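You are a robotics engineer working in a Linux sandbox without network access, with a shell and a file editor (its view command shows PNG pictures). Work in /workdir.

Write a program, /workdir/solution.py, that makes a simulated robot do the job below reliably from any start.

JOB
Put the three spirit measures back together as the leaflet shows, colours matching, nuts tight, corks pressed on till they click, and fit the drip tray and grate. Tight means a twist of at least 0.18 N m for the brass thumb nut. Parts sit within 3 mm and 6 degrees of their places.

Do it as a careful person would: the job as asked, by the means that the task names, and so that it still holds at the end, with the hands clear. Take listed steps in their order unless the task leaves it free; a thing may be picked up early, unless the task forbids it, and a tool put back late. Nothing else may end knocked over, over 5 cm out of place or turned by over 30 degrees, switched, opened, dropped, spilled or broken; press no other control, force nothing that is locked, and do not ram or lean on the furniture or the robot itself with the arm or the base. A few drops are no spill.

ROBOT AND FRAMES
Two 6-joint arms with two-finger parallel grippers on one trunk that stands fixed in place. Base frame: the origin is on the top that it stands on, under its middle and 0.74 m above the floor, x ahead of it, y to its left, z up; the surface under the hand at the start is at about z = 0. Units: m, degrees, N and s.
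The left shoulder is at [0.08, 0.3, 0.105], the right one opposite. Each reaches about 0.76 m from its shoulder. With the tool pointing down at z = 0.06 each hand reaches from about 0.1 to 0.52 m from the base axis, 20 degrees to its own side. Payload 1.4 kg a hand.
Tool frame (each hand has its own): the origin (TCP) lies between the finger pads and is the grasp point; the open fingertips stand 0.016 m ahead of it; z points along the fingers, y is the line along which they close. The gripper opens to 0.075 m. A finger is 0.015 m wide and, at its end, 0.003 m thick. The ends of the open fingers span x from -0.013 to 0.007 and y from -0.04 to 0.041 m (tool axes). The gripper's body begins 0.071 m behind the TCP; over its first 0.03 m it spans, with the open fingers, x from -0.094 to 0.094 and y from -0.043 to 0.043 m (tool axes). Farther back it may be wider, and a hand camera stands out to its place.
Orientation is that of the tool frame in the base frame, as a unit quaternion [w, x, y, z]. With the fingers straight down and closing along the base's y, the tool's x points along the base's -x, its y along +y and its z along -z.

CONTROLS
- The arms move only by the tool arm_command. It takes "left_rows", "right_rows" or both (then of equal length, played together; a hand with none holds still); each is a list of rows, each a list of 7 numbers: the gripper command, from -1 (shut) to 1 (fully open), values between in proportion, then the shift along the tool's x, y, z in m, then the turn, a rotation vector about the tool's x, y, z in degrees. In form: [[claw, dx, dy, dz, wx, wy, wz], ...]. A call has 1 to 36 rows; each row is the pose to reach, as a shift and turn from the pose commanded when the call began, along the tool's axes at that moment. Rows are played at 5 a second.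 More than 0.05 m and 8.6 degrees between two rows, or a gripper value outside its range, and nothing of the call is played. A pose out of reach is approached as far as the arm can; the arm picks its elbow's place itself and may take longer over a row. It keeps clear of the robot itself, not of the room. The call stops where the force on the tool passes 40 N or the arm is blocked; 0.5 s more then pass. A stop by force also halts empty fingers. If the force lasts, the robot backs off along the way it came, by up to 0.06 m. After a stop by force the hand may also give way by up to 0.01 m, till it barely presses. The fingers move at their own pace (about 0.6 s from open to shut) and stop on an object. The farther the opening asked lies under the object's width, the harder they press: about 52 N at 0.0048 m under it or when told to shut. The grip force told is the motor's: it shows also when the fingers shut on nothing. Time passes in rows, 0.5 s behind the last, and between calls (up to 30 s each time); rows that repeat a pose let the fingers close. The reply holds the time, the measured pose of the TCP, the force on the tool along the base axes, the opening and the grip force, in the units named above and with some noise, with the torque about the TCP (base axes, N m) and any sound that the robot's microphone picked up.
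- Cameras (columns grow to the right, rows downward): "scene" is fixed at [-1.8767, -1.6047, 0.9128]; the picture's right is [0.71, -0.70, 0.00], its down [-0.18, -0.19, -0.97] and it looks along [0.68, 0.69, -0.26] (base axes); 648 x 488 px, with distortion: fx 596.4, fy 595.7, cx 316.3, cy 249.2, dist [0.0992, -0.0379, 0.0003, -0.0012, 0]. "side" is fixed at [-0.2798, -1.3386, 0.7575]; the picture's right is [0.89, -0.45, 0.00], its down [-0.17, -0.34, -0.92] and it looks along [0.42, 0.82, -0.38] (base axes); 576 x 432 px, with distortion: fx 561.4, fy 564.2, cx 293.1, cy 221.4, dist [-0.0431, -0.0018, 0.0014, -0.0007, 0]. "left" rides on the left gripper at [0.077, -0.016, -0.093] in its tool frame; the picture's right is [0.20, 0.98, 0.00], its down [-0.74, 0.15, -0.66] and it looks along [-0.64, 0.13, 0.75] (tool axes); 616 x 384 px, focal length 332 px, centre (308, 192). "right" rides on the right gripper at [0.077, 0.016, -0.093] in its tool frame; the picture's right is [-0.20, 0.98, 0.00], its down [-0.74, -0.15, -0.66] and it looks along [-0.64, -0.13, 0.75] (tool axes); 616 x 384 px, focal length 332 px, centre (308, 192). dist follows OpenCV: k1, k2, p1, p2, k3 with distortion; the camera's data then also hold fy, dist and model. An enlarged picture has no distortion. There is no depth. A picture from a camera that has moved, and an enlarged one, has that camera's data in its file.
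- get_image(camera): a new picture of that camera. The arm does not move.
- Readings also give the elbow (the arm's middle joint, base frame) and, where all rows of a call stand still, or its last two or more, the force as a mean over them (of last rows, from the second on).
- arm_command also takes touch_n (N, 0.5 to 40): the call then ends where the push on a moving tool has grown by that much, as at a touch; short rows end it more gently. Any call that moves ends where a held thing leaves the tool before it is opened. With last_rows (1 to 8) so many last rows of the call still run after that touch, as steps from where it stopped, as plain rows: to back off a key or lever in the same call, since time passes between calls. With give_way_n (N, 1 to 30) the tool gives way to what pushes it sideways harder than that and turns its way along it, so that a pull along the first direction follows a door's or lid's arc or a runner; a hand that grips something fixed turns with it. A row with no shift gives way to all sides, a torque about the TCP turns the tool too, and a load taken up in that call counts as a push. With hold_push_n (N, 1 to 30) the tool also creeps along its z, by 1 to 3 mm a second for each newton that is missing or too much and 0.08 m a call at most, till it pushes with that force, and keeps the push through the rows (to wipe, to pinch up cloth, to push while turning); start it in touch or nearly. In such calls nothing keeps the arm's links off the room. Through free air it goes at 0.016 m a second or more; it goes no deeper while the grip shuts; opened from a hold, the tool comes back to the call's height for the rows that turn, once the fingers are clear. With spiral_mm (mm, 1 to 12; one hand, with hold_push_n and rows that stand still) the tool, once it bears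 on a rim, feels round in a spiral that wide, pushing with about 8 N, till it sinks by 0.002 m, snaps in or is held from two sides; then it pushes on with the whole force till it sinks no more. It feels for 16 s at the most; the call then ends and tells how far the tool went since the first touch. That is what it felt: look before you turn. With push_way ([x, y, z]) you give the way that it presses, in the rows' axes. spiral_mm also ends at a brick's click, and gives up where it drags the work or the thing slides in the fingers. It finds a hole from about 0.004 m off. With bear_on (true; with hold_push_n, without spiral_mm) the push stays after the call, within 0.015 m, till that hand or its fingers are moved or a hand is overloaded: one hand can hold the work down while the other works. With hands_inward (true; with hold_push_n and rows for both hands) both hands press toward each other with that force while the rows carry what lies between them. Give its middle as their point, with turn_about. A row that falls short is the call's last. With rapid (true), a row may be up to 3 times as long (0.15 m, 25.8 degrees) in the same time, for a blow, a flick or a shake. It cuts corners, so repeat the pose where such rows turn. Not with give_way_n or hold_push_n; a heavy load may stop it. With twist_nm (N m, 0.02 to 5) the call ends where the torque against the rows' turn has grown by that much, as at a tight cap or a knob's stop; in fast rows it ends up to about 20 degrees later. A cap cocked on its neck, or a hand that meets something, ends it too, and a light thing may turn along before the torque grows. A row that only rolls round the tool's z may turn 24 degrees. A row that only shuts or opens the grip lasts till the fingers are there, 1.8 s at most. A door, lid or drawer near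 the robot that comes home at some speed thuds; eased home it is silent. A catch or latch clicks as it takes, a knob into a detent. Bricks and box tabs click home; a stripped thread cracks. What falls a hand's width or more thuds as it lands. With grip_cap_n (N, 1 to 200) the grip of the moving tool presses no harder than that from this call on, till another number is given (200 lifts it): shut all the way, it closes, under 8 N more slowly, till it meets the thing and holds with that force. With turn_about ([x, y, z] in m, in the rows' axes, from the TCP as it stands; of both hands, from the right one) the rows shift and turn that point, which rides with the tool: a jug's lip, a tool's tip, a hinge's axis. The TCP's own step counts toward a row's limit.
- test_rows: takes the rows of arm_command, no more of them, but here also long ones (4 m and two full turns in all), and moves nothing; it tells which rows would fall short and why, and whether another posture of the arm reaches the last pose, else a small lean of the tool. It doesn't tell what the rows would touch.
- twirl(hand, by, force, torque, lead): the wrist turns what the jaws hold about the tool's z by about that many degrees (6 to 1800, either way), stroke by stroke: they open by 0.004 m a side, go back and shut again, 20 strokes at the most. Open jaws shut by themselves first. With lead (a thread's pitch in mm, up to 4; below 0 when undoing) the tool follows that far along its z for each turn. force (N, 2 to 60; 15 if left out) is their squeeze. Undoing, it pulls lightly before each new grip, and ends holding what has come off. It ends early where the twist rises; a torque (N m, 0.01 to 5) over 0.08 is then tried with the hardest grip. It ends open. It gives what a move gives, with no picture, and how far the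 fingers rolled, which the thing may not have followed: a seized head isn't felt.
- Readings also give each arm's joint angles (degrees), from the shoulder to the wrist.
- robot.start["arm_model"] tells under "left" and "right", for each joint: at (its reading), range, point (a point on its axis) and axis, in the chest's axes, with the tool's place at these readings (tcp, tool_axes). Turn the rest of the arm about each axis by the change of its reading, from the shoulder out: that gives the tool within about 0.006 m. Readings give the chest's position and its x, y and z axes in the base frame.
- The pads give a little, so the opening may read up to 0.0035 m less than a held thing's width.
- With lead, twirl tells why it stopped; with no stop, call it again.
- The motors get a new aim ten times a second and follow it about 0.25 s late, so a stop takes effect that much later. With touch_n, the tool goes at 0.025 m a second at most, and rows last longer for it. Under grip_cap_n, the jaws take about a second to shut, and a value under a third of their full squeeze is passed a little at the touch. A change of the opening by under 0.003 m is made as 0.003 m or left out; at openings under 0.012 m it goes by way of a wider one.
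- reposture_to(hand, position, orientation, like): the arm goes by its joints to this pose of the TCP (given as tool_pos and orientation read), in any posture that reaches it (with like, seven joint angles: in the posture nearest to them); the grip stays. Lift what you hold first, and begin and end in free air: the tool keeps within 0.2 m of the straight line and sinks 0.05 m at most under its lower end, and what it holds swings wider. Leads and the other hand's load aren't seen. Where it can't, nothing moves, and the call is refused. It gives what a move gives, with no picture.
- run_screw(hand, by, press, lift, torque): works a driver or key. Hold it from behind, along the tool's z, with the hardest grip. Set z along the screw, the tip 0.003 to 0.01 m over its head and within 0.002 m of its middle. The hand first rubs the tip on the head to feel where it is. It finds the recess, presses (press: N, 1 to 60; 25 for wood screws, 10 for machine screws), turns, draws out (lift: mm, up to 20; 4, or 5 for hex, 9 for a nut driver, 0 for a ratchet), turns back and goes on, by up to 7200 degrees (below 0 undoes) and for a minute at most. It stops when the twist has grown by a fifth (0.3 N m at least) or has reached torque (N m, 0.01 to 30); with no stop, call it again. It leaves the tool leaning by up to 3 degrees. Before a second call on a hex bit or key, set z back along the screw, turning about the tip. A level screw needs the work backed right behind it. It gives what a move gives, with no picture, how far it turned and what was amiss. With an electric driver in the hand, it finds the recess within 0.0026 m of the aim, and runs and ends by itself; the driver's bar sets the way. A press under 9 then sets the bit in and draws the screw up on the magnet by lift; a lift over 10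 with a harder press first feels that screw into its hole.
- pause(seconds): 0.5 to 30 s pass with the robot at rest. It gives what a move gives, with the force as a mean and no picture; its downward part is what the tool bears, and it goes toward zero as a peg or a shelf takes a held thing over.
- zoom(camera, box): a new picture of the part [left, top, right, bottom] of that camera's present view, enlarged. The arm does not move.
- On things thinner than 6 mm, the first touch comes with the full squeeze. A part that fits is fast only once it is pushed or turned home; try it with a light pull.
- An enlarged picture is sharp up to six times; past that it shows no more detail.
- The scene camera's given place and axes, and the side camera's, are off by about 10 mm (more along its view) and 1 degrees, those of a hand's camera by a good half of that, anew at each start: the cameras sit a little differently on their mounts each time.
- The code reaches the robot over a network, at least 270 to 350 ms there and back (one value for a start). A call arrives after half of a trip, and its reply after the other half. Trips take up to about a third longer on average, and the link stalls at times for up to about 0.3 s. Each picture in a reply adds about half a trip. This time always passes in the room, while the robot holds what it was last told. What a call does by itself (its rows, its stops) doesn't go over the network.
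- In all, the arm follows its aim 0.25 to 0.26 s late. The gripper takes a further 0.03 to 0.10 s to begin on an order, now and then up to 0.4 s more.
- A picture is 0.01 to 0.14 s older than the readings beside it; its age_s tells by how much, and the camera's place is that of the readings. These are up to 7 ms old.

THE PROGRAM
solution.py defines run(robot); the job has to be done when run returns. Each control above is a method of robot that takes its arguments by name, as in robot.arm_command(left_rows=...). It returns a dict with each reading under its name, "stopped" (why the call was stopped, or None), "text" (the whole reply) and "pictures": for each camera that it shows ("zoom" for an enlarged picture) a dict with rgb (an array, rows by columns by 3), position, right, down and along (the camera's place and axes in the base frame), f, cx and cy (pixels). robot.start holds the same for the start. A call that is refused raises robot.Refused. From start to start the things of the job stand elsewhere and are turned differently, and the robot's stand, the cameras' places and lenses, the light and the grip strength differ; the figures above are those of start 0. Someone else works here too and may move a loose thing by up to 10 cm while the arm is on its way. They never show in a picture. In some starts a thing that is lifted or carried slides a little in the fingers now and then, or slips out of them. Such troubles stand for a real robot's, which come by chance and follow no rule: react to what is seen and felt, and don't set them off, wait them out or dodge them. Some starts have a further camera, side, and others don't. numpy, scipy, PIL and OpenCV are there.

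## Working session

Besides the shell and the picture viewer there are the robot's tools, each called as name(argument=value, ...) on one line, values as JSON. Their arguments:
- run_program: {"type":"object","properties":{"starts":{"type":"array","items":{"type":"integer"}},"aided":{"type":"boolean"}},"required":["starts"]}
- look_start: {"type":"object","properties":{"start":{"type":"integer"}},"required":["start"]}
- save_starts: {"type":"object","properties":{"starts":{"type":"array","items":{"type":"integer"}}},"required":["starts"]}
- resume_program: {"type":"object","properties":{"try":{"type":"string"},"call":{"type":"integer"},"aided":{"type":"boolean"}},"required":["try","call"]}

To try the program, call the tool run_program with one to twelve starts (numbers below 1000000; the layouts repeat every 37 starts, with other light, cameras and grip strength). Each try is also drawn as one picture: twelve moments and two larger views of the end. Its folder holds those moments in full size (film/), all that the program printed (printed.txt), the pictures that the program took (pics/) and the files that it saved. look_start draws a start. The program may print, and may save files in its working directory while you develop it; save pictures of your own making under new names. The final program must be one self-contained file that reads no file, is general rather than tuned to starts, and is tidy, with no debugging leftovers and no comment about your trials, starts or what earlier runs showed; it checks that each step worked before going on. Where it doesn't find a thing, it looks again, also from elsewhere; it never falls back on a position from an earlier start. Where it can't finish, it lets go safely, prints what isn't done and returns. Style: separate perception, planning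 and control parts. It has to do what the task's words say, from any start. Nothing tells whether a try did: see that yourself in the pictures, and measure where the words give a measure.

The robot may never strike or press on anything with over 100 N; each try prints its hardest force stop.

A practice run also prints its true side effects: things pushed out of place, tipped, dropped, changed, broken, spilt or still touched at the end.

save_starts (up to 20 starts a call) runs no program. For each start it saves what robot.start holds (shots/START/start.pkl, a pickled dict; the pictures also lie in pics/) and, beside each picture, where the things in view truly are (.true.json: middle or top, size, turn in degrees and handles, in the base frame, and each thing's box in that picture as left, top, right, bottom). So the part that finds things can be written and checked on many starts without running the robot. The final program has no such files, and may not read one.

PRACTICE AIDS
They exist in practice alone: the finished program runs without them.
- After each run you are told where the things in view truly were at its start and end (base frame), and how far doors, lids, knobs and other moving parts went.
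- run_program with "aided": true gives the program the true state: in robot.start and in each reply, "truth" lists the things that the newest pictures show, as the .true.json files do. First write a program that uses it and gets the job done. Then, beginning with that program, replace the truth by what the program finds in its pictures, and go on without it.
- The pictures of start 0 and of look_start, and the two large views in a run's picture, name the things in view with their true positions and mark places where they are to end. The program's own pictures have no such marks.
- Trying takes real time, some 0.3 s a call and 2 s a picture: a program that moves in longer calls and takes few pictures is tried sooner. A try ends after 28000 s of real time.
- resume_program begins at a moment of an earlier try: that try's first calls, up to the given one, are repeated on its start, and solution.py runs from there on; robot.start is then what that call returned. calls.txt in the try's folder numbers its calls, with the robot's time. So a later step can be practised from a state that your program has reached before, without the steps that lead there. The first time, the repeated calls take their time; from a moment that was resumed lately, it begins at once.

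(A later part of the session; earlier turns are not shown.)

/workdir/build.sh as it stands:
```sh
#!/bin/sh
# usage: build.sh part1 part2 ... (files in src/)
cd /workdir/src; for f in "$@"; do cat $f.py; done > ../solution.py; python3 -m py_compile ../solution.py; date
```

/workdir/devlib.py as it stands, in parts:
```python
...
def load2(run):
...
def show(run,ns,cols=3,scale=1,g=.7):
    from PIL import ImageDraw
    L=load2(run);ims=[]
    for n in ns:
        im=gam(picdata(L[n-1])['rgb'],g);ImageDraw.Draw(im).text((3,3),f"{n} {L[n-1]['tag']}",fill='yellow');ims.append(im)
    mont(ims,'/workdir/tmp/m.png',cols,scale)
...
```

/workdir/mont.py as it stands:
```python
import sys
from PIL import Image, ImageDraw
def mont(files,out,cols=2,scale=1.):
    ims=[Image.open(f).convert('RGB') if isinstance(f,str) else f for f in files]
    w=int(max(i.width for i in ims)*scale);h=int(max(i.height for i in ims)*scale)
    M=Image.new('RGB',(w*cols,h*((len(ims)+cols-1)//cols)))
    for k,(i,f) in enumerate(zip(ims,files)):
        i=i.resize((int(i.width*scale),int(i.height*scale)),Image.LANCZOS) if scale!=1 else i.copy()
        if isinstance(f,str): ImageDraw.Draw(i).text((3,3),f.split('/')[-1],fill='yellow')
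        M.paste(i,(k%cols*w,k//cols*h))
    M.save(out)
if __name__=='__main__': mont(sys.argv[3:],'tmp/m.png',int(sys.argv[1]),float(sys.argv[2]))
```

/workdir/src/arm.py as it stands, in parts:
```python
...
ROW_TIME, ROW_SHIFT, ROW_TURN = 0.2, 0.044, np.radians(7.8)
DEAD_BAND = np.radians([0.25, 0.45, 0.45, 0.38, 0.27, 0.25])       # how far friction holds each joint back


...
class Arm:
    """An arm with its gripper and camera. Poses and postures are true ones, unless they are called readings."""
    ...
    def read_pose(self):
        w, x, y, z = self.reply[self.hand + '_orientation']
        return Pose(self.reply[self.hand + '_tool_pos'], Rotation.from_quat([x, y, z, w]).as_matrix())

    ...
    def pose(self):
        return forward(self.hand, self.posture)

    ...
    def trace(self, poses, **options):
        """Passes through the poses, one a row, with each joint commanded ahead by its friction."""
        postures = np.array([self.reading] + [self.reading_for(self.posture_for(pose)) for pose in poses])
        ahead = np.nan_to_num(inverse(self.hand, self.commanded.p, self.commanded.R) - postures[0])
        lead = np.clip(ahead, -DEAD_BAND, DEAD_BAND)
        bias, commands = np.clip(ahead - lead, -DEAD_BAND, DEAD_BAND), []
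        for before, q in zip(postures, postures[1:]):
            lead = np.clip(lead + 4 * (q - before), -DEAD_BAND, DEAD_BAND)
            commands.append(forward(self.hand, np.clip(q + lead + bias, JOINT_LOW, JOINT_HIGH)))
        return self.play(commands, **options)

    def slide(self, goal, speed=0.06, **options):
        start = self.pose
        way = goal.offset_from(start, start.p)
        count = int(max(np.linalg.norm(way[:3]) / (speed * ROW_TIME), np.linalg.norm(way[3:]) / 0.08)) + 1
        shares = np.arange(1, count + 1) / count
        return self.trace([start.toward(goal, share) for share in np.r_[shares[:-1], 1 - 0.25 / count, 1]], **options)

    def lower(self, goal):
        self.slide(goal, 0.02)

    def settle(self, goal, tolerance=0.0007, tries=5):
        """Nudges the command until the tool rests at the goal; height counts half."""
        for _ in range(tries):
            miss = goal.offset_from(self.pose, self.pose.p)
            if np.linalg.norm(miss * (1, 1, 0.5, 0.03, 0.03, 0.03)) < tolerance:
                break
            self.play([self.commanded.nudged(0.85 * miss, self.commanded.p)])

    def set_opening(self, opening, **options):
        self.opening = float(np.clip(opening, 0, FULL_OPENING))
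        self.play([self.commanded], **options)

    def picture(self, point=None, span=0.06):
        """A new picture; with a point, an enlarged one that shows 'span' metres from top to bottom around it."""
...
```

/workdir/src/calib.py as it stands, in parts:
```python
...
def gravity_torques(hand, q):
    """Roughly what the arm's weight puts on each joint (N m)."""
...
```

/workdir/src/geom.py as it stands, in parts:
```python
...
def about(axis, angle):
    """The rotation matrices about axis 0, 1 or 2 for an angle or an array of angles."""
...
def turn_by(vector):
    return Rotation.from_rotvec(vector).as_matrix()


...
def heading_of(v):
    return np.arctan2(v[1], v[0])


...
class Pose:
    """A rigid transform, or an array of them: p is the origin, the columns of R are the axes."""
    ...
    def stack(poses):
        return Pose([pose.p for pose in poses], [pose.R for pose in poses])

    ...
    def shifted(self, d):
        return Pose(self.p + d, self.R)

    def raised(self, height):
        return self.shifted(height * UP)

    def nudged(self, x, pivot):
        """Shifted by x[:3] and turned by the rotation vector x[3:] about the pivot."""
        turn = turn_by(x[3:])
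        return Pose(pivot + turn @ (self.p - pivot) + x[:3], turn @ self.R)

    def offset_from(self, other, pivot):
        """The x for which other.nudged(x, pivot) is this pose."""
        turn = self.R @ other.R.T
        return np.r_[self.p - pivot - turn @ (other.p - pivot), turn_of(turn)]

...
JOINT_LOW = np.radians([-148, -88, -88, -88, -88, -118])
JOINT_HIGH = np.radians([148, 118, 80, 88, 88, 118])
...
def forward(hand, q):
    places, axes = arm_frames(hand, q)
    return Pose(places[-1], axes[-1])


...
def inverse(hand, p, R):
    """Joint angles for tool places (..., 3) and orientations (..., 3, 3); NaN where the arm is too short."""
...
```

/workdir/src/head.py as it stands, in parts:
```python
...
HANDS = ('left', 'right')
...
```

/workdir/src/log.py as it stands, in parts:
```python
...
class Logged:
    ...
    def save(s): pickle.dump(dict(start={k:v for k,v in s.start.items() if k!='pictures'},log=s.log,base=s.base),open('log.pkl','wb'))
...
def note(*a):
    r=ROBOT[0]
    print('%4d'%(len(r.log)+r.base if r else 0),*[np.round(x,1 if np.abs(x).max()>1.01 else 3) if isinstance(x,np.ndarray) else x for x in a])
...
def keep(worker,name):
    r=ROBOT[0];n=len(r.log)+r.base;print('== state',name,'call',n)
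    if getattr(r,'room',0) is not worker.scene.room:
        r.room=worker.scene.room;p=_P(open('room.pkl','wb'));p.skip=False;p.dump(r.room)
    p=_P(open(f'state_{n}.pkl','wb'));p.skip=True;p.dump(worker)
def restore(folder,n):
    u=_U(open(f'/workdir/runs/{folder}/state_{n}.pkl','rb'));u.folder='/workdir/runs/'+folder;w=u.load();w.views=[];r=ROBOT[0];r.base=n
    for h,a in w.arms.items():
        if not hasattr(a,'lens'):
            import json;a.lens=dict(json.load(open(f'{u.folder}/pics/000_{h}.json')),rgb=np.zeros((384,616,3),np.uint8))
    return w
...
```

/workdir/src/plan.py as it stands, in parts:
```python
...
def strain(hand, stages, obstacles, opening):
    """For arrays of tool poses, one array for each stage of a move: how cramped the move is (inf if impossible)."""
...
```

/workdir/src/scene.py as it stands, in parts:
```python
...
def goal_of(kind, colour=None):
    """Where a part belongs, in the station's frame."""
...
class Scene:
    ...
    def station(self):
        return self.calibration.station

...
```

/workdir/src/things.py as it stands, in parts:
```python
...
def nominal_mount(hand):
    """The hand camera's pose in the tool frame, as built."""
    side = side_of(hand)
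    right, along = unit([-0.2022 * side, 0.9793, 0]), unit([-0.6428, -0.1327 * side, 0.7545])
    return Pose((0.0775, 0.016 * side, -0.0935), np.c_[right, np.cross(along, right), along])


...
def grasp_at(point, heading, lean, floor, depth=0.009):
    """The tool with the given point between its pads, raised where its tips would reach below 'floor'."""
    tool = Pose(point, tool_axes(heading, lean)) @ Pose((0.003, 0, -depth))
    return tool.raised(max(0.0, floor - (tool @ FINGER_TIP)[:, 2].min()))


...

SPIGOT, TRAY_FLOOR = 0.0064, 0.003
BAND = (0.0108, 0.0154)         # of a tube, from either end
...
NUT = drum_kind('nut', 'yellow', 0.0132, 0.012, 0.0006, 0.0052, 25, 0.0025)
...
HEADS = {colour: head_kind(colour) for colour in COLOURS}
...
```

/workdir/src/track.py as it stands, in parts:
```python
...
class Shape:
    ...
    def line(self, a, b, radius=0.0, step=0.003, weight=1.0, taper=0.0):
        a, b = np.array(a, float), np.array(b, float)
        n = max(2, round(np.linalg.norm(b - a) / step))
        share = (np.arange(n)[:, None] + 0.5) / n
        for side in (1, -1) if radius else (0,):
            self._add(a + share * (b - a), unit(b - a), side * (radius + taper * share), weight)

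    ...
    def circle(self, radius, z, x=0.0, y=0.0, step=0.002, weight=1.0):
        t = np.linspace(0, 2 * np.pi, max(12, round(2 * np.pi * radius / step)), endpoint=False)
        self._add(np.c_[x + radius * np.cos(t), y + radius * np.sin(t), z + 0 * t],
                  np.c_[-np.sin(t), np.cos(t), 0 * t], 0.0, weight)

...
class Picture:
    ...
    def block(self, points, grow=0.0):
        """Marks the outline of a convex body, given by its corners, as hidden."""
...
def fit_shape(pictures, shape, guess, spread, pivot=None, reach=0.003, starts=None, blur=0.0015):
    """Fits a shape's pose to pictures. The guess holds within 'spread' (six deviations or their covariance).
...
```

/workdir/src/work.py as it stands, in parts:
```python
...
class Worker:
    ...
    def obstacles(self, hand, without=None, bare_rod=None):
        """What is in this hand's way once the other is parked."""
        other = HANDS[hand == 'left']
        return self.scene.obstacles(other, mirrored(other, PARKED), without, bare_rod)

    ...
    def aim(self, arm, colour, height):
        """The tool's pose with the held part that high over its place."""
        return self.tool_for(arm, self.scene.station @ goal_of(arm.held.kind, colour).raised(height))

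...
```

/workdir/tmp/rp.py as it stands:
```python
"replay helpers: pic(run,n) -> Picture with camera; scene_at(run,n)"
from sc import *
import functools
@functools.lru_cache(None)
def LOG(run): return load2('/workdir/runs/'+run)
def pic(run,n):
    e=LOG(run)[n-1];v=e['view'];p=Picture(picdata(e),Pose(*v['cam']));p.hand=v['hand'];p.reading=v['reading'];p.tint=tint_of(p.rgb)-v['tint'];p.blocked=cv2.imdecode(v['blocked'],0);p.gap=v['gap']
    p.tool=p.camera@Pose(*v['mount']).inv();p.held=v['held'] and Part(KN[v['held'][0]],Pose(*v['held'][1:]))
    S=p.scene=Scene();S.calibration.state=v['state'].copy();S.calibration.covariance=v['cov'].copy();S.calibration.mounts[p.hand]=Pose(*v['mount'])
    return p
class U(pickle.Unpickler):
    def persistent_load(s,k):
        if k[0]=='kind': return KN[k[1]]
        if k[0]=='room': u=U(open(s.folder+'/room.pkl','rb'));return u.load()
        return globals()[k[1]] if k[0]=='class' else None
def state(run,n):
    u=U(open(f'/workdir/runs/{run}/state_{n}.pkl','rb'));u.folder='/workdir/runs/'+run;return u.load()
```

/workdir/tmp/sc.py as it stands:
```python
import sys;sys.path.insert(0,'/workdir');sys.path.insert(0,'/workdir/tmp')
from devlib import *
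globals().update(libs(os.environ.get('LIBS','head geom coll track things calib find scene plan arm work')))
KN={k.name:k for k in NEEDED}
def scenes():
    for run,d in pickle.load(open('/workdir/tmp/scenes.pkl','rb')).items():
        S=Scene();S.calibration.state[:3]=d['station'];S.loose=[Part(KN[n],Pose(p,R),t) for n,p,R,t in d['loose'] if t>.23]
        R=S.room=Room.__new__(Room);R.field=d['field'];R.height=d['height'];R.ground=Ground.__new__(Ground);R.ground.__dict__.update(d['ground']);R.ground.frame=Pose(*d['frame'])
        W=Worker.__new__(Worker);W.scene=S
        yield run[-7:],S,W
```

View /workdir/tmp/m.png

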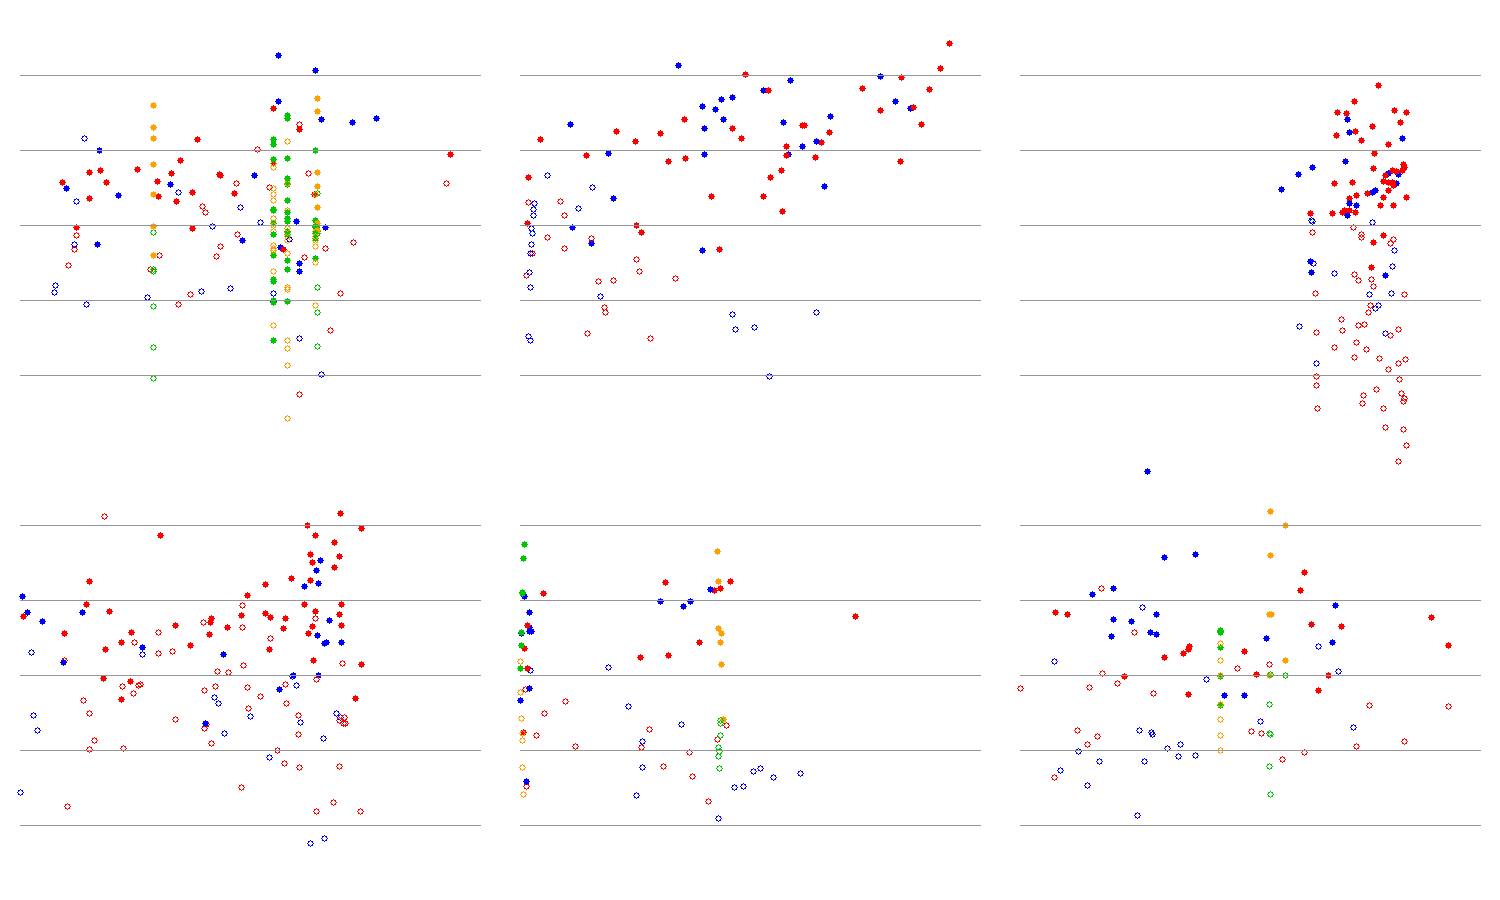

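```bash
cd /workdir; cat > tmp/b.py <<'EOF'
from rp import *
L=[e for e in LOG('014_start0') if e]
for i,e in enumerate(L[:110]):
    if e.get('pics') and e['args']['camera']=='right':
        p=list(e['pics'].values())[0];a=Arm.__new__(Arm);a.hand='right';a.reply=e['last'];T=a.read_pose();F=forward('right',a.reading)
        C=Pose(p['position'],np.c_[p['right'],p['down'],p['along']]);N=T@nominal_mount('right')
        x=C.offset_from(N,N.p)
        prev=[l for l in L[:i] if l['name']=='arm_command'][-1]
        print(e['n'],e['name'][:4],len(prev['args'].get('right_rows',[])),'dpos',(x[:3]*1000).round(1),'tool',(T.R.T@x[:3]*1000).round(1),'drot',np.degrees(x[3:]).round(2),'tool',np.degrees(T.R.T@x[3:]).round(2),'fk',np.degrees(F.offset_from(T,T.p)[3:]).round(2),p.get('age_s'))
print({k:v for k,v in p.items()})
EOF
python3 tmp/b.py
```

```text
342 get_ 10 dpos [ 0.4 -1.3  0.4] tool [-0.9 -0.9 -0.7] drot [-0.03  0.05  0.06] tool [ 0.03  0.06 -0.04] fk [-0.04  0.06 -0.  ] 0.044
343 zoom 10 dpos [ 0.4 -1.3  0.5] tool [-0.9 -0.8 -0.8] drot [-0.01  0.04  0.07] tool [ 0.01  0.07 -0.05] fk [-0.04  0.06 -0.  ] 0.044
346 zoom 7 dpos [ 0.7 -1.3 -0.4] tool [-0.2 -1.3  0.7] drot [-0.06  0.02  0.14] tool [-0.06  0.03 -0.14] fk [0.03 0.09 0.11] 0.038
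356 zoom 4 dpos [ 1.  -1.2 -0.3] tool [-0.6 -1.2  0.9] drot [-0.04 -0.03  0.06] tool [-0.02 -0.03 -0.07] fk [-0.05  0.01  0.05] 0.023
360 zoom 10 dpos [ 0.8 -1.  -0.1] tool [-0.4 -1.2  0.5] drot [ 0.02 -0.15 -0.04] tool [ 0.03 -0.15  0.02] fk [ 0.   -0.12 -0.04] 0.044
365 zoom 1 dpos [ 1.1 -1.3 -0.3] tool [-0.4 -1.5  0.7] drot [ 0.05 -0.07 -0.04] tool [ 0.   -0.08  0.05] fk [ 0.04 -0.04 -0.04] 0.022
370 zoom 4 dpos [ 0.8 -1.  -0. ] tool [-0.4 -1.1  0.4] drot [ 0.05 -0.01 -0.  ] tool [-0.03 -0.02  0.03] fk [ 0.11  0.02 -0.08] 0.034
373 get_ 13 dpos [ 0.7 -0.9  0. ] tool [ 0.3 -1.   0.5] drot [-0.03 -0.06  0.07] tool [ 0.07 -0.04 -0.06] fk [-0.05  0.03  0.01] 0.045
374 zoom 13 dpos [ 0.7 -1.   0.1] tool [ 0.4 -1.1  0.4] drot [-0.03 -0.08  0.06] tool [ 0.09 -0.04 -0.05] fk [-0.05  0.03  0.01] 0.019
377 zoom 8 dpos [ 0.7 -1.3 -0.3] tool [ 0.3 -1.5  0.3] drot [ 0.01 -0.09  0.07] tool [-0.01 -0.08 -0.08] fk [-0.03 -0.1   0.08] 0.02
383 zoom 4 dpos [ 0.7 -1.4 -0.3] tool [ 0.3 -1.5  0.2] drot [ 0.06 -0.12  0.13] tool [-0.06 -0.14 -0.12] fk [ 0.03 -0.07  0.1 ] 0.046
385 zoom 12 dpos [ 0.7 -0.8 -0. ] tool [-0.3 -1.   0.2] drot [ 0.03 -0.05  0.07] tool [-0.05 -0.05 -0.05] fk [ 0.07  0.06 -0.05] 0.023
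386 get_ 12 dpos [ 0.7 -0.8 -0. ] tool [-0.3 -1.   0.2] drot [ 0.04 -0.06  0.07] tool [-0.05 -0.06 -0.05] fk [ 0.07  0.06 -0.05] 0.014
402 zoom 4 dpos [ 0.7 -1.2 -0.1] tool [-0.2 -1.4  0.2] drot [-0.03 -0.02  0.  ] tool [ 0.03 -0.01 -0.02] fk [-0.04  0.02 -0.02] 0.046
442 zoom 13 dpos [ 0.5 -1.3 -0.2] tool [-0.4 -1.3  0.4] drot [0.05 0.02 0.09] tool [-0.09  0.02 -0.04] fk [0.12 0.07 0.01] 0.034
{'position': array([ 0.0133, -0.1147,  0.0955]), 'right': array([0.1688, 0.9739, 0.1517]), 'down': array([ 0.2444, -0.1904,  0.9508]), 'along': array([ 0.9549, -0.1235, -0.2701]), 'f': 771.4, 'cx': 299.9, 'cy': 370.0, 'age_s': 0.034, 'file': '/workdir/runs/014_start0/pics/493_zoom.png'}
```

```bash
cd /workdir; cat > tmp/b.py <<'EOF'
from rp import *
import cv2
D=[]
def qof(h,o):
    a=Arm.__new__(Arm);a.hand=h;a.reply=o;return a.reading
def collect(run,cmd,tag):
    L=[e for e in LOG(run) if e];last={}
    for i,e in enumerate(L):
        if e['name']=='reposture_to':
            w_,x,y,z=e['args']['orientation'];cmd[e['args']['hand']]=Pose(e['args']['position'],Rotation.from_quat([x,y,z,w_]).as_matrix())
        if e['name']!='arm_command': continue
        for h in HANDS:
            if h+'_rows' not in e['args'] or h not in cmd: continue
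            rows=e['args'][h+'_rows'];Ps=[cmd[h]]+[cmd[h]@Pose(r[1:4],turn_by(np.radians(r[4:]))) for r in rows];cmd[h]=Ps[-1]
            q=qof(h,e['out']);q0=last.get(h,q);last[h]=q
            Q=np.array([inverse(h,p.p,p.R) for p in Ps])
            if not np.isfinite(Q).all() or Q[-1,2]<-.9: continue
            g=gravity_torques(h,q)
            for j in range(6):
                mv=np.degrees(q[j]-q0[j]);e_=np.degrees(Q[-1,j]-q[j])
                if len(rows)==1 and abs(mv)<.07: D.append((0,h,j,0,g[j],e_))
                elif abs(mv)>.15 and np.degrees(np.abs(np.diff(Q[-4:,j])).max())<1.0: D.append((1,h,j,np.sign(mv),g[j],e_))
for run,prev,n0 in (('013_start0','012_start0',56),('014_start0','013_start0',339)):
    w=state(prev,n0);collect(run,{h:w.arms[h].commanded for h in HANDS},0)
collect('012_start0',{},0)
im=np.full((900,1500,3),255,np.uint8)
for tag,h,j,s,g,e in D:
    x0=(j%3)*500;y0=(j//3)*450+225;gs=[1,14,7,1.5,.6,.1][j]
    x=x0+20+int(460*(abs(g)/gs if j not in(0,5) else np.random.rand()));cv2.circle(im,(x,y0-int(e*150)),3 if tag else 1,((255,0,0) if h=='left' else (0,0,255)) if tag else (0,0,0),-1 if s>=0 else 1)
for j in range(6):
    for k in (-1,-.5,0,.5,1): cv2.line(im,((j%3)*500+20,(j//3)*450+225-int(k*150)),((j%3)*500+480,(j//3)*450+225-int(k*150)),(150,150,150))
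Image.fromarray(im[...,::-1]).resize((1200,720)).save('tmp/m.png')
EOF
python3 tmp/b.py
```

```text
(no output)
```

View /workdir/tmp/m.png

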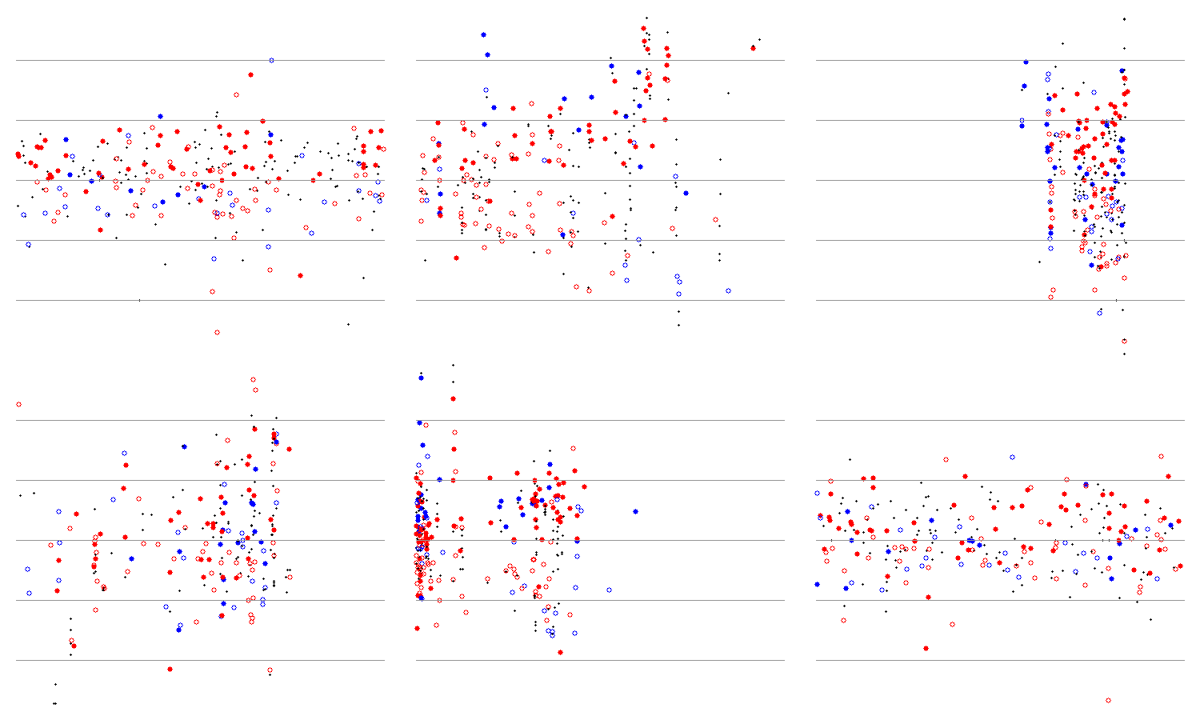

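```bash
cd /workdir; python3 - <<'EOF'
def sub(f,a,b,n=1):
    s=open(f).read(); assert a in s,(f,a); open(f,'w').write(s.replace(a,b) if n==0 else s.replace(a,b,n))
a='src/arm.py'
sub(a,"DEAD_BAND = np.radians([0.25, 0.45, 0.45, 0.38, 0.27, 0.25])       # how far friction holds each joint back\n",'''

def dead_band(hand, q):
    """How far friction holds each joint behind its command."""
    return np.radians([0.22, 0.3, 0.2, 0.25, 0.27, 0.22] + np.abs(gravity_torques(hand, q)) * [0, 0.05, 0.05, 0.12, 0, 0])
''')
sub(a,'''        lead = np.clip(ahead, -DEAD_BAND, DEAD_BAND)
        bias, commands = np.clip(ahead - lead, -DEAD_BAND, DEAD_BAND), []
        for before, q in zip(postures, postures[1:]):
            lead = np.clip(lead + 4 * (q - before), -DEAD_BAND, DEAD_BAND)
            commands.append(forward(self.hand, np.clip(q + lead + bias, JOINT_LOW, JOINT_HIGH)))
''','''        lead, commands = ahead, []
        for before, q in zip(postures, postures[1:]):
            band = dead_band(self.hand, q)
            lead = np.clip(lead + 4 * (q - before), -band, band)
            commands.append(forward(self.hand, np.clip(q + lead, JOINT_LOW, JOINT_HIGH)))
''')
t='src/things.py'
sub(t,"SPIGOT, TRAY_FLOOR = 0.0064, 0.003","SPIGOT, TRAY_FLOOR = 0.007, 0.003")
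EOF
cat > src/e6.py <<'EOF'


def run(robot):
    w = restore('014_start0', 493); arm = w.arms['right']; c = 'green'; S = w.scene
    def tell(tag, tool):
        r = arm.reply
        note(tag, arm.pose.offset_from(tool, tool.p)[:3] * 1000, 'F', r['right_contact_force'], 'T', r['right_wrist_torque'], r['right_finger_gap'], r['right_grip_force'])
    def look(h):
        goal = S.station @ goal_of(NUT, c)
        p = arm.picture(goal.raised(h).p, 0.055)
        f = fit_shape([p], NUT.shape, goal.raised(h), [.002, .002, .004, .02, .02, .02], reach=.006)
        g = S.station @ goal_of(HEADS[c], c); p.block(f.pose @ NUT.hull)
        k = fit_shape([p], HEADS[c].shape, g, [.002, .002, .004, .02, .02, .02], reach=.006)
        note('   nut', (f.pose.p - goal.p) * 1000, round(f.support, 2), 'head', (k.pose.p - g.p) * 1000, round(k.support, 2), 'gap %.2f' % ((f.pose.p - goal.p - k.pose.p + g.p)[2] * 1000))
        return (f.pose.p - goal.p - k.pose.p + g.p)[2]
    tool = w.aim(arm, c, 0.010)
    arm.lower(tool.raised(-.004)); tell('down', tool); h = look(.01)
    def tool_at(heading, h, lean=45):
        return S.station @ goal_of(NUT, c).raised(h) @ Pose(R=about(2, heading)) @ grasp_at((0, 0, .0065), 0, np.radians(lean), .003)
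    hs = np.radians(np.arange(-180, 180, 5))
    T = Pose.stack([tool_at(x, .005) for x in hs]); ok = hs[strain('right', [T], w.obstacles('right', None, c), NUT.width + .01) < 3]
    note(np.degrees(ok).round())
    axis = (S.station @ goal_of(NUT, c)).p; h0 = heading_of(-(S.station.R.T @ arm.pose.R[:, 0])); note('heading', np.degrees(h0))
    start = arm.pose.raised(-.002); n = int((h0 - ok.min()) / .12) + 1
    poses = [start.nudged(np.r_[0, 0, 0, 0, 0, -(h0 - ok.min() - .1) * k / n], axis) for k in range(1, n + 1)]
    arm.trace(poses + poses[-1:]); tell('turned', poses[-1]); h = look(h)
    arm.set_opening(NUT.width + .01); arm.held = None; h = look(h)
    for k in range(5):
        back = [tool_at(x, h + .001) for x in np.linspace(ok.min() + .1, ok.max(), 20)]
        arm.slide(back[0]); arm.trace(back + back[-1:]); tell('back', back[-1]); arm.settle(tool_at(ok.max(), h), .001)
        arm.set_opening(0, grip_cap_n=20)
        fwd = [tool_at(x, h - .001) for x in np.linspace(ok.max(), ok.min() + .1, 20)]
        arm.trace(fwd[1:] + fwd[-1:]); tell('turned', fwd[-1])
        arm.set_opening(NUT.width + .01); h = look(h); keep(w, 'stroke')
EOF
./build.sh head geom coll track things calib find scene plan arm work e6 log
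```

```text
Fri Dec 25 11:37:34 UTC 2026
```

resume_program(try="014_start0", call=493, aided=true)

```text
start 0: the program ran to its end; ended at 913 s after 48 calls; force stops 0; side effects: none; picture: runs/015_start0/film.png
truly, at the start (base frame, m): orange seal ring middle [0.464, -0.259, 0.004], turned 13.0 degrees; blue float middle [0.318, 0.267, 0.009], turned 101.0 degrees; red-banded sight tube middle [0.137, -0.072, 0.028], turned 174.0 degrees; red measure head middle [0.365, -0.374, 0.01], turned -139.0 degrees; orange seal ring middle [0.479, -0.179, 0.004], turned 2.0 degrees; blue float middle [0.245, 0.231, 0.009], turned 172.0 degrees; green-banded sight tube middle [0.517, -0.114, 0.035], turned 93.0 degrees; green measure head middle [0.166, -0.251, 0.01], turned -82.0 degrees; orange seal ring middle [0.247, 0.303, 0.004], turned 6.0 degrees; blue float middle [0.435, 0.158, 0.009], turned 101.0 degrees; yellow-banded sight tube middle [0.312, 0.049, 0.045], turned 178.0 degrees; yellow measure head middle [0.18, -0.139, 0.01], turned -108.0 degrees; black drip tray middle [0.569, 0.113, 0.009], turned 59.0 degrees; steel drip grate middle [0.473, -0.464, 0.013], turned -106.0 degrees; brass thumb nut middle [0.159, -0.384, 0.006], turned -69.0 degrees; bottle cork middle [0.365, 0.036, 0.012], turned 90.0 degrees
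truly, at the end (base frame, m): orange seal ring middle [0.345, -0.15, 0.082], turned -97.0 degrees; blue float middle [0.346, -0.235, 0.103], turned 40.0 degrees; red-banded sight tube middle [0.345, -0.065, 0.113], turned -125.0 degrees; red measure head middle [0.344, -0.065, 0.144], turned -149.0 degrees; orange seal ring middle [0.345, -0.065, 0.082], turned -107.0 degrees; blue float middle [0.345, -0.15, 0.103], turned 129.0 degrees; green-banded sight tube middle [0.346, -0.15, 0.12], turned 44.0 degrees; green measure head middle [0.345, -0.149, 0.158], turned -21.0 degrees; orange seal ring middle [0.345, -0.235, 0.082], turned 64.0 degrees; blue float middle [0.346, -0.065, 0.103], turned 121.0 degrees; yellow-banded sight tube middle [0.346, -0.235, 0.13], turned -172.0 degrees; yellow measure head middle [0.345, -0.235, 0.178], turned -97.0 degrees; black drip tray middle [0.569, 0.113, 0.009], turned 59.0 degrees; steel drip grate middle [0.473, -0.464, 0.013], turned -106.0 degrees; brass thumb nut middle [0.159, -0.384, 0.006], turned -69.0 degrees; bottle cork middle [0.365, 0.036, 0.012], turned 90.0 degrees
 494 down [-1.2 -1.5 -1.3] F [1.3, 1.1, 3.2] T [-0.06, 0.08, 0.02] 0.0255 24.8
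 495    nut [-1.7 -1.7  8.8] 0.67 head [0.961 0.072 0.061] 0.7 gap 8.72
 495 [-40. -35. -30. -25. -20. -15. -10.  -5.   0.   5.  10.  15.  20.  25.  30.  35.  40.  45.  50.  55.  60.  65.  70.  75.  80.  85.  90.  95.]
 495 heading 28.6548975804803
 496 turned [ 0.8 -1.7  1. ] F [-0.8, -1.7, -1.3] T [0.01, 0.03, 0.07] 0.0255 24.5
 497    nut [-1.4 -1.   7.9] 0.69 head [ 0.7 -2.4 -0.7] 0.76 gap 8.63
 499    nut [-1.1 -1.4  7.8] 0.72 head [ 0.9 -2.7 -0.7] 0.77 gap 8.55
 501 back [ 0.4 -0.5 -1.2] F [-4.7, 0.1, -2.6] T [-0.02, 0.0, 0.0] 0.0366 0.1
 503 turned [-0.8 -1.6 -0.7] F [-1.9, -3.0, -0.1] T [0.1, -0.08, 0.07] 0.026 18.8
 505    nut [-0.7 -1.6  7.6] 0.68 head [ 1.2 -2.7  0.3] 0.75 gap 7.29
== state stroke call 505
 507 back [-0.6 -0.9 -1.1] F [-1.2, 1.4, 0.1] T [-0.09, 0.02, -0.08] 0.0359 0.0
 514 turned [-0.8 -1.5 -0.9] F [-0.8, -2.9, -0.5] T [0.06, 0.02, 0.07] 0.026 20.1
 516    nut [-0.8 -1.4  7.3] 0.68 head [ 1.2 -2.5  0.5] 0.76 gap 6.82
== state stroke call 516
 518 back [-0.6 -0.9 -2.7] F [-2.1, 0.9, -1.7] T [-0.05, 0.05, 0.01] 0.0361 0.0
 523 turned [-0.7 -1.8  0.2] F [-0.7, -3.0, 0.3] T [-0.07, 0.05, 0.03] 0.026 18.9
 525    nut [-0.6 -1.5  6.7] 0.67 head [ 1.5 -2.7  0.3] 0.75 gap 6.37
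== state stroke call 525
 527 back [-0.2 -1.2 -0.5] F [-1.0, 0.9, -0.9] T [-0.09, 0.05, -0.04] 0.0361 0.0
 531 turned [-2.8 -0.2 -0.6] F [-1.7, -3.0, -0.8] T [0.0, 0.07, 0.0] 0.0244 19.0
 533    nut [-0.5 -1.8  6.2] 0.69 head [ 1.7 -3.1  0.2] 0.77 gap 6.00
== state stroke call 533
 535 back [-0.1 -1.4 -3. ] F [-1.8, 0.4, -1.0] T [-0.03, -0.02, -0.03] 0.0363 0.0
 539 turned [-2.1 -0.8  0.5] F [-1.4, -1.9, 0.1] T [0.0, 0.17, 0.04] 0.0244 19.3
 541    nut [-0.7 -1.5  6. ] 0.66 head [ 1.3 -2.7  0.5] 0.77 gap 5.55
== state stroke call 541
```

```bash
cd /workdir; cat > src/e6.py <<'EOF'


def run(robot):
    w = restore('015_start0', 541); arm = w.arms['right']; c = 'green'; S = w.scene
    def tell(tag, tool):
        r = arm.reply
        note(tag, arm.pose.offset_from(tool, tool.p) * np.repeat((1000, 57.3), 3), 'F', r['right_contact_force'], 'Tz', r['right_wrist_torque'][2], r['right_finger_gap'], r['right_grip_force'])
    def look(h):
        goal = S.station @ goal_of(NUT, c)
        p = arm.picture(goal.raised(h).p, 0.055)
        f = fit_shape([p], NUT.shape, goal.raised(h), [.002, .002, .004, .02, .02, .02], reach=.006)
        g = S.station @ goal_of(HEADS[c], c); p.block(f.pose @ NUT.hull)
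        k = fit_shape([p], HEADS[c].shape, g, [.002, .002, .004, .02, .02, .02], reach=.006)
        note('   gap %.2f' % ((f.pose.p - goal.p - k.pose.p + g.p)[2] * 1000), round(f.support, 2))
        return (f.pose.p - goal.p - k.pose.p + g.p)[2]
    def tool_at(heading, h, lean=45):
        return S.station @ goal_of(NUT, c).shifted((0, -.001, h)) @ Pose(R=about(2, heading)) @ grasp_at((0, 0, .0065), 0, np.radians(lean), max(-.001, .003 - h))
    hs = np.radians(np.linspace(-34, 95, 18)); h = .0055
    for k in range(22):
        back = [tool_at(x, h + .0015) for x in hs]
        arm.trace(back + back[-1:]); arm.settle(tool_at(hs[-1], h), .002, 2)
        arm.set_opening(0, grip_cap_n=15)
        fwd = [tool_at(x, h) for x in hs[::-1]]
        why = arm.trace(fwd[1:] + fwd[-1:], twist_nm=.25); tell('turned', fwd[-1])
        arm.set_opening(NUT.width + .01); h = max(0, h - .00044)
        if k % 3 == 2 or why: look(h); keep(w, 'stroke')
        if why or k > 16: break
EOF
./build.sh head geom coll track things calib find scene plan arm work e6 log; python3 -c "
from devlib import *
show('runs/015_start0',[495,497,499,505,533,541],3,.7)"
```

```text
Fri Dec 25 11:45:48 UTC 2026
```

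resume_program(try="015_start0", call=541, aided=true)

```text
start 0: the program ran to its end; ended at 1066 s after 52 calls; force stops 0; side effects: none; picture: runs/016_start0/film.png
truly, at the start (base frame, m): orange seal ring middle [0.464, -0.259, 0.004], turned 13.0 degrees; blue float middle [0.318, 0.267, 0.009], turned 101.0 degrees; red-banded sight tube middle [0.137, -0.072, 0.028], turned 174.0 degrees; red measure head middle [0.365, -0.374, 0.01], turned -139.0 degrees; orange seal ring middle [0.479, -0.179, 0.004], turned 2.0 degrees; blue float middle [0.245, 0.231, 0.009], turned 172.0 degrees; green-banded sight tube middle [0.517, -0.114, 0.035], turned 93.0 degrees; green measure head middle [0.166, -0.251, 0.01], turned -82.0 degrees; orange seal ring middle [0.247, 0.303, 0.004], turned 6.0 degrees; blue float middle [0.435, 0.158, 0.009], turned 101.0 degrees; yellow-banded sight tube middle [0.312, 0.049, 0.045], turned 178.0 degrees; yellow measure head middle [0.18, -0.139, 0.01], turned -108.0 degrees; black drip tray middle [0.569, 0.113, 0.009], turned 59.0 degrees; steel drip grate middle [0.473, -0.464, 0.013], turned -106.0 degrees; brass thumb nut middle [0.159, -0.384, 0.006], turned -69.0 degrees; bottle cork middle [0.365, 0.036, 0.012], turned 90.0 degrees
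truly, at the end (base frame, m): orange seal ring middle [0.345, -0.15, 0.082], turned -99.0 degrees; blue float middle [0.346, -0.235, 0.103], turned 40.0 degrees; red-banded sight tube middle [0.345, -0.065, 0.113], turned -125.0 degrees; red measure head middle [0.344, -0.065, 0.144], turned -149.0 degrees; orange seal ring middle [0.345, -0.065, 0.082], turned -107.0 degrees; blue float middle [0.345, -0.15, 0.103], turned 129.0 degrees; green-banded sight tube middle [0.345, -0.15, 0.12], turned 32.0 degrees; green measure head middle [0.345, -0.15, 0.158], turned 23.0 degrees; orange seal ring middle [0.345, -0.235, 0.082], turned 64.0 degrees; blue float middle [0.346, -0.065, 0.103], turned 121.0 degrees; yellow-banded sight tube middle [0.346, -0.235, 0.13], turned -172.0 degrees; yellow measure head middle [0.345, -0.235, 0.178], turned -97.0 degrees; black drip tray middle [0.569, 0.113, 0.009], turned 59.0 degrees; steel drip grate middle [0.473, -0.464, 0.013], turned -106.0 degrees; brass thumb nut middle [0.159, -0.384, 0.006], turned -69.0 degrees; bottle cork middle [0.365, 0.036, 0.012], turned 90.0 degrees
 544 turned [-1.4 -0.4 -1.8  0.2  0.4  0.3] F [-2.1, -2.6, -1.2] Tz 0.05 0.0253 12.5
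 548 turned [-1.3 -0.2 -0.9 -0.3  0.3  0.1] F [-0.8, -2.0, 0.2] Tz 0.08 0.0258 14.2
 552 turned [-0.7 -0.8 -1.2 -0.3  0.1  0.2] F [-0.6, -1.8, 0.0] Tz 0.05 0.0262 14.2
 554    gap 3.67 0.64
== state stroke call 554
 557 turned [-0.7 -0.6 -1.2 -0.2  0.4  0.4] F [-0.8, -2.5, 0.0] Tz 0.06 0.0265 14.8
 561 turned [-1.1 -0.3 -0.7 -0.1  0.4  0.2] F [-0.4, -2.2, 0.6] Tz 0.05 0.026 14.4
 565 turned [-2.5 -0.1 -0.9  0.2  0.9  0.7] F [-1.6, -2.3, 1.0] Tz 0.05 0.0246 11.5
 567    gap 2.26 0.66
== state stroke call 567
 570 turned [-2.1 -0.2 -0.6  0.2  0.6  0.8] F [-1.1, -1.3, -0.2] Tz 0.07 0.0246 10.4
 574 turned [-1.8 -0.3 -0.9 -0.2  0.3  0.6] F [-1.7, -3.0, 0.4] Tz 0.0 0.0246 9.8
 578 turned [-0.898 -0.691 -0.909 -0.381  0.369  0.166] F [-0.4, -2.1, 0.2] Tz 0.04 0.0248 11.3
 580    gap 0.67 0.64
== state stroke call 580
 583 turned [-0.9 -1.3 -0.7  0.2  0.3  0.4] F [-0.9, -1.2, 0.6] Tz 0.04 0.0251 13.1
 587 turned [-1.2 -0.3 -0.7 -0.3  0.4  0.5] F [0.4, 0.8, 1.9] Tz 0.09 0.0255 14.1
   #591 stopped in row 14 (right hand): the torque grew by the amount asked; the commanded pose is now the measured one
 591 turned [-4.1 -5.  -0.7 -0.9  1.  28.5] F [0.6, 0.2, 0.7] Tz 0.1 0.0251 16.5
 593    gap -0.40 0.63
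== state stroke call 593
```

View /workdir/tmp/m.png

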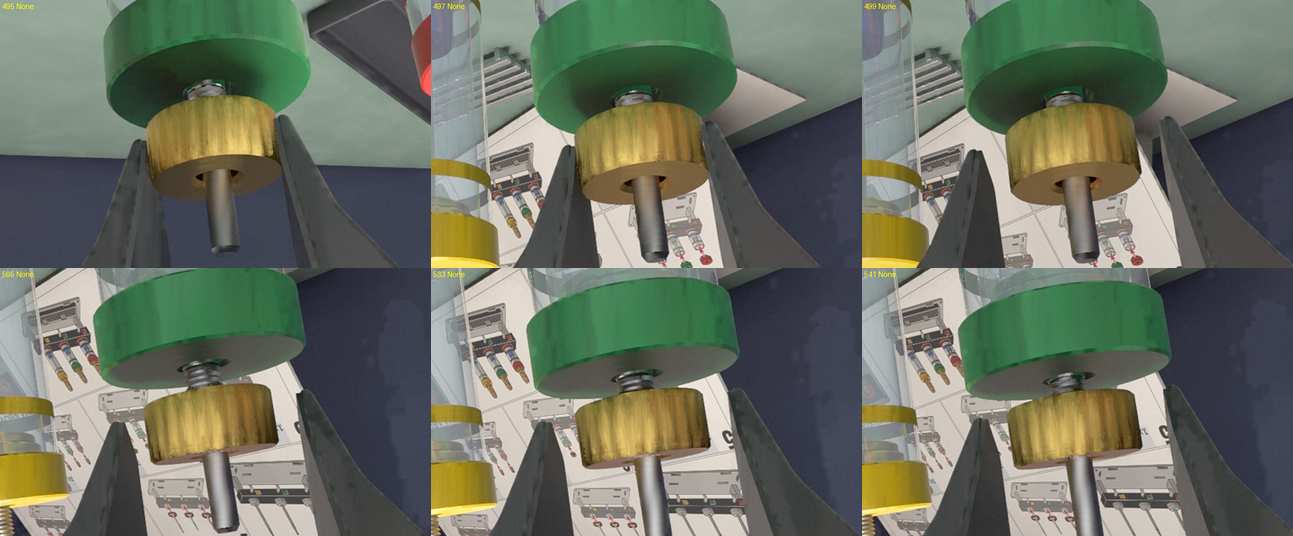

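```bash
cd /workdir; cat > src/e6.py <<'EOF'


def run(robot):
    w = restore('016_start0', 593); arm = w.arms['right']; c = 'green'; S = w.scene
    def tool_at(heading, h, lean=45):
        return S.station @ goal_of(NUT, c).shifted((0, -.001, h)) @ Pose(R=about(2, np.radians(heading))) @ grasp_at((0, 0, .0065), 0, np.radians(lean), max(-.001, .003 - h))
    for grip in (8, 14, 20, 30, 40, 200):
        arm.slide(tool_at(10, .002)); arm.trace([tool_at(x, .002) for x in np.linspace(10, 70, 10)]); arm.settle(tool_at(70, .0005), .001, 4)
        arm.picture(S.station @ goal_of(NUT, c).p, .04)
        arm.set_opening(0, grip_cap_n=grip); out = [arm.reply['right_wrist_torque'][2]]
        for x in range(70, 10, -10):
            arm.trace([tool_at(x - d, .0005) for d in (3, 6, 9, 10)]); out.append(arm.reply['right_wrist_torque'][2])
        note('grip', grip, arm.reply['right_grip_force'], arm.gap, out, np.degrees(arm.pose.offset_from(tool_at(10, 0), arm.pose.p)[5]).round(1))
        arm.set_opening(NUT.width + .01)
    arm.slide(tool_at(10, .002)); arm.trace([tool_at(x, .002) for x in np.linspace(10, 70, 10)]); arm.settle(tool_at(70, .0005), .001, 4)
    arm.picture(S.station @ goal_of(NUT, c).p, .04)
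EOF
./build.sh head geom coll track things calib find scene plan arm work e6 log
```

```text
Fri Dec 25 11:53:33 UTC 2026
```

resume_program(try="016_start0", call=593, aided=true)

```text
start 0: the program ran to its end; ended at 1184 s after 73 calls; force stops 0; side effects: bank head is still touched; picture: runs/017_start0/film.png
truly, at the start (base frame, m): orange seal ring middle [0.464, -0.259, 0.004], turned 13.0 degrees; blue float middle [0.318, 0.267, 0.009], turned 101.0 degrees; red-banded sight tube middle [0.137, -0.072, 0.028], turned 174.0 degrees; red measure head middle [0.365, -0.374, 0.01], turned -139.0 degrees; orange seal ring middle [0.479, -0.179, 0.004], turned 2.0 degrees; blue float middle [0.245, 0.231, 0.009], turned 172.0 degrees; green-banded sight tube middle [0.517, -0.114, 0.035], turned 93.0 degrees; green measure head middle [0.166, -0.251, 0.01], turned -82.0 degrees; orange seal ring middle [0.247, 0.303, 0.004], turned 6.0 degrees; blue float middle [0.435, 0.158, 0.009], turned 101.0 degrees; yellow-banded sight tube middle [0.312, 0.049, 0.045], turned 178.0 degrees; yellow measure head middle [0.18, -0.139, 0.01], turned -108.0 degrees; black drip tray middle [0.569, 0.113, 0.009], turned 59.0 degrees; steel drip grate middle [0.473, -0.464, 0.013], turned -106.0 degrees; brass thumb nut middle [0.159, -0.384, 0.006], turned -69.0 degrees; bottle cork middle [0.365, 0.036, 0.012], turned 90.0 degrees
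truly, at the end (base frame, m): orange seal ring middle [0.345, -0.15, 0.082], turned -103.0 degrees; blue float middle [0.346, -0.235, 0.103], turned 40.0 degrees; red-banded sight tube middle [0.345, -0.065, 0.113], turned -125.0 degrees; red measure head middle [0.344, -0.065, 0.144], turned -149.0 degrees; orange seal ring middle [0.345, -0.065, 0.082], turned -107.0 degrees; blue float middle [0.345, -0.15, 0.103], turned 129.0 degrees; green-banded sight tube middle [0.345, -0.149, 0.12], turned 25.0 degrees; green measure head middle [0.345, -0.15, 0.158], turned 14.0 degrees; orange seal ring middle [0.345, -0.235, 0.082], turned 64.0 degrees; blue float middle [0.346, -0.065, 0.103], turned 121.0 degrees; yellow-banded sight tube middle [0.346, -0.235, 0.13], turned -172.0 degrees; yellow measure head middle [0.345, -0.235, 0.178], turned -97.0 degrees; black drip tray middle [0.569, 0.113, 0.009], turned 59.0 degrees; steel drip grate middle [0.473, -0.464, 0.013], turned -106.0 degrees; brass thumb nut middle [0.159, -0.384, 0.006], turned -69.0 degrees; bottle cork middle [0.365, 0.036, 0.012], turned 90.0 degrees
 604 grip 8 7.3 0.026 [-0.04, 0.02, 0.02, 0.17, 0.19, 0.11, 0.1] -0.0
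 616 grip 14 13.3 0.0258 [-0.02, 0.1, 0.06, 0.17, 0.2, 0.16, 0.12] -0.0
 628 grip 20 18.3 0.0255 [0.02, 0.07, -0.06, 0.37, 0.22, 0.18, 0.01] 0.1
 640 grip 30 27.7 0.0244 [-0.07, 0.11, 0.0, 0.13, 0.28, 0.25, 0.2] 1.5
 651 grip 40 36.5 0.0253 [-0.07, 0.16, 0.22, 0.29, 0.3, 0.31, 0.43] 1.6
 662 grip 200 52.0 0.0248 [-0.14, 0.28, 0.35, 0.38, 0.42, 0.48, 0.46] 2.4
```

```bash
cd /workdir; python3 -c "
from devlib import *
L=load2('runs/017_start0');ns=[e['n'] for e in L if e and e.get('pics')];print(ns)
show('runs/017_start0',ns,3,.7)
print(L[-3]['out']['text'])"
```

```text
[597, 609, 621, 633, 644, 655, 666]
time_s: 1180.7
left_tool_pos: [0.1897, 0.4022, 0.2816]
left_orientation: [0.317, -0.33, 0.884, 0.101]
left_contact_force: [-0.4, 0.0, -0.5]
left_wrist_torque: [0.0, 0.0, -0.02]
left_finger_gap: 0.075
left_grip_force: 0.0
left_joint angles: [-39.6, -35.3, 0.0, 94.9, 81.6, 89.1, 1.6]
left_elbow: [-0.0419, 0.2161, 0.321]
right_tool_pos: [0.3365, -0.1454, 0.1897]
right_orientation: [0.396, -0.08, 0.913, 0.052]
right_contact_force: [-0.6, -0.8, -1.4]
right_wrist_torque: [0.02, 0.02, 0.05]
right_finger_gap: 0.0359
right_grip_force: 0.1
right_joint angles: [35.4, -20.4, 0.0, 116.1, 39.6, 106.5, 18.5]
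right_elbow: [0.001, -0.342, 0.3521]
right joints allow a turn about the tool's z of: [100.0, -140.0]
chest position: [0.0001, -0.0001, 0.1051]
chest axes: [[1.0, 0.0, 0.0], [0.0, 1.0, 0.0], [0.0, 0.0, 1.0]]
```

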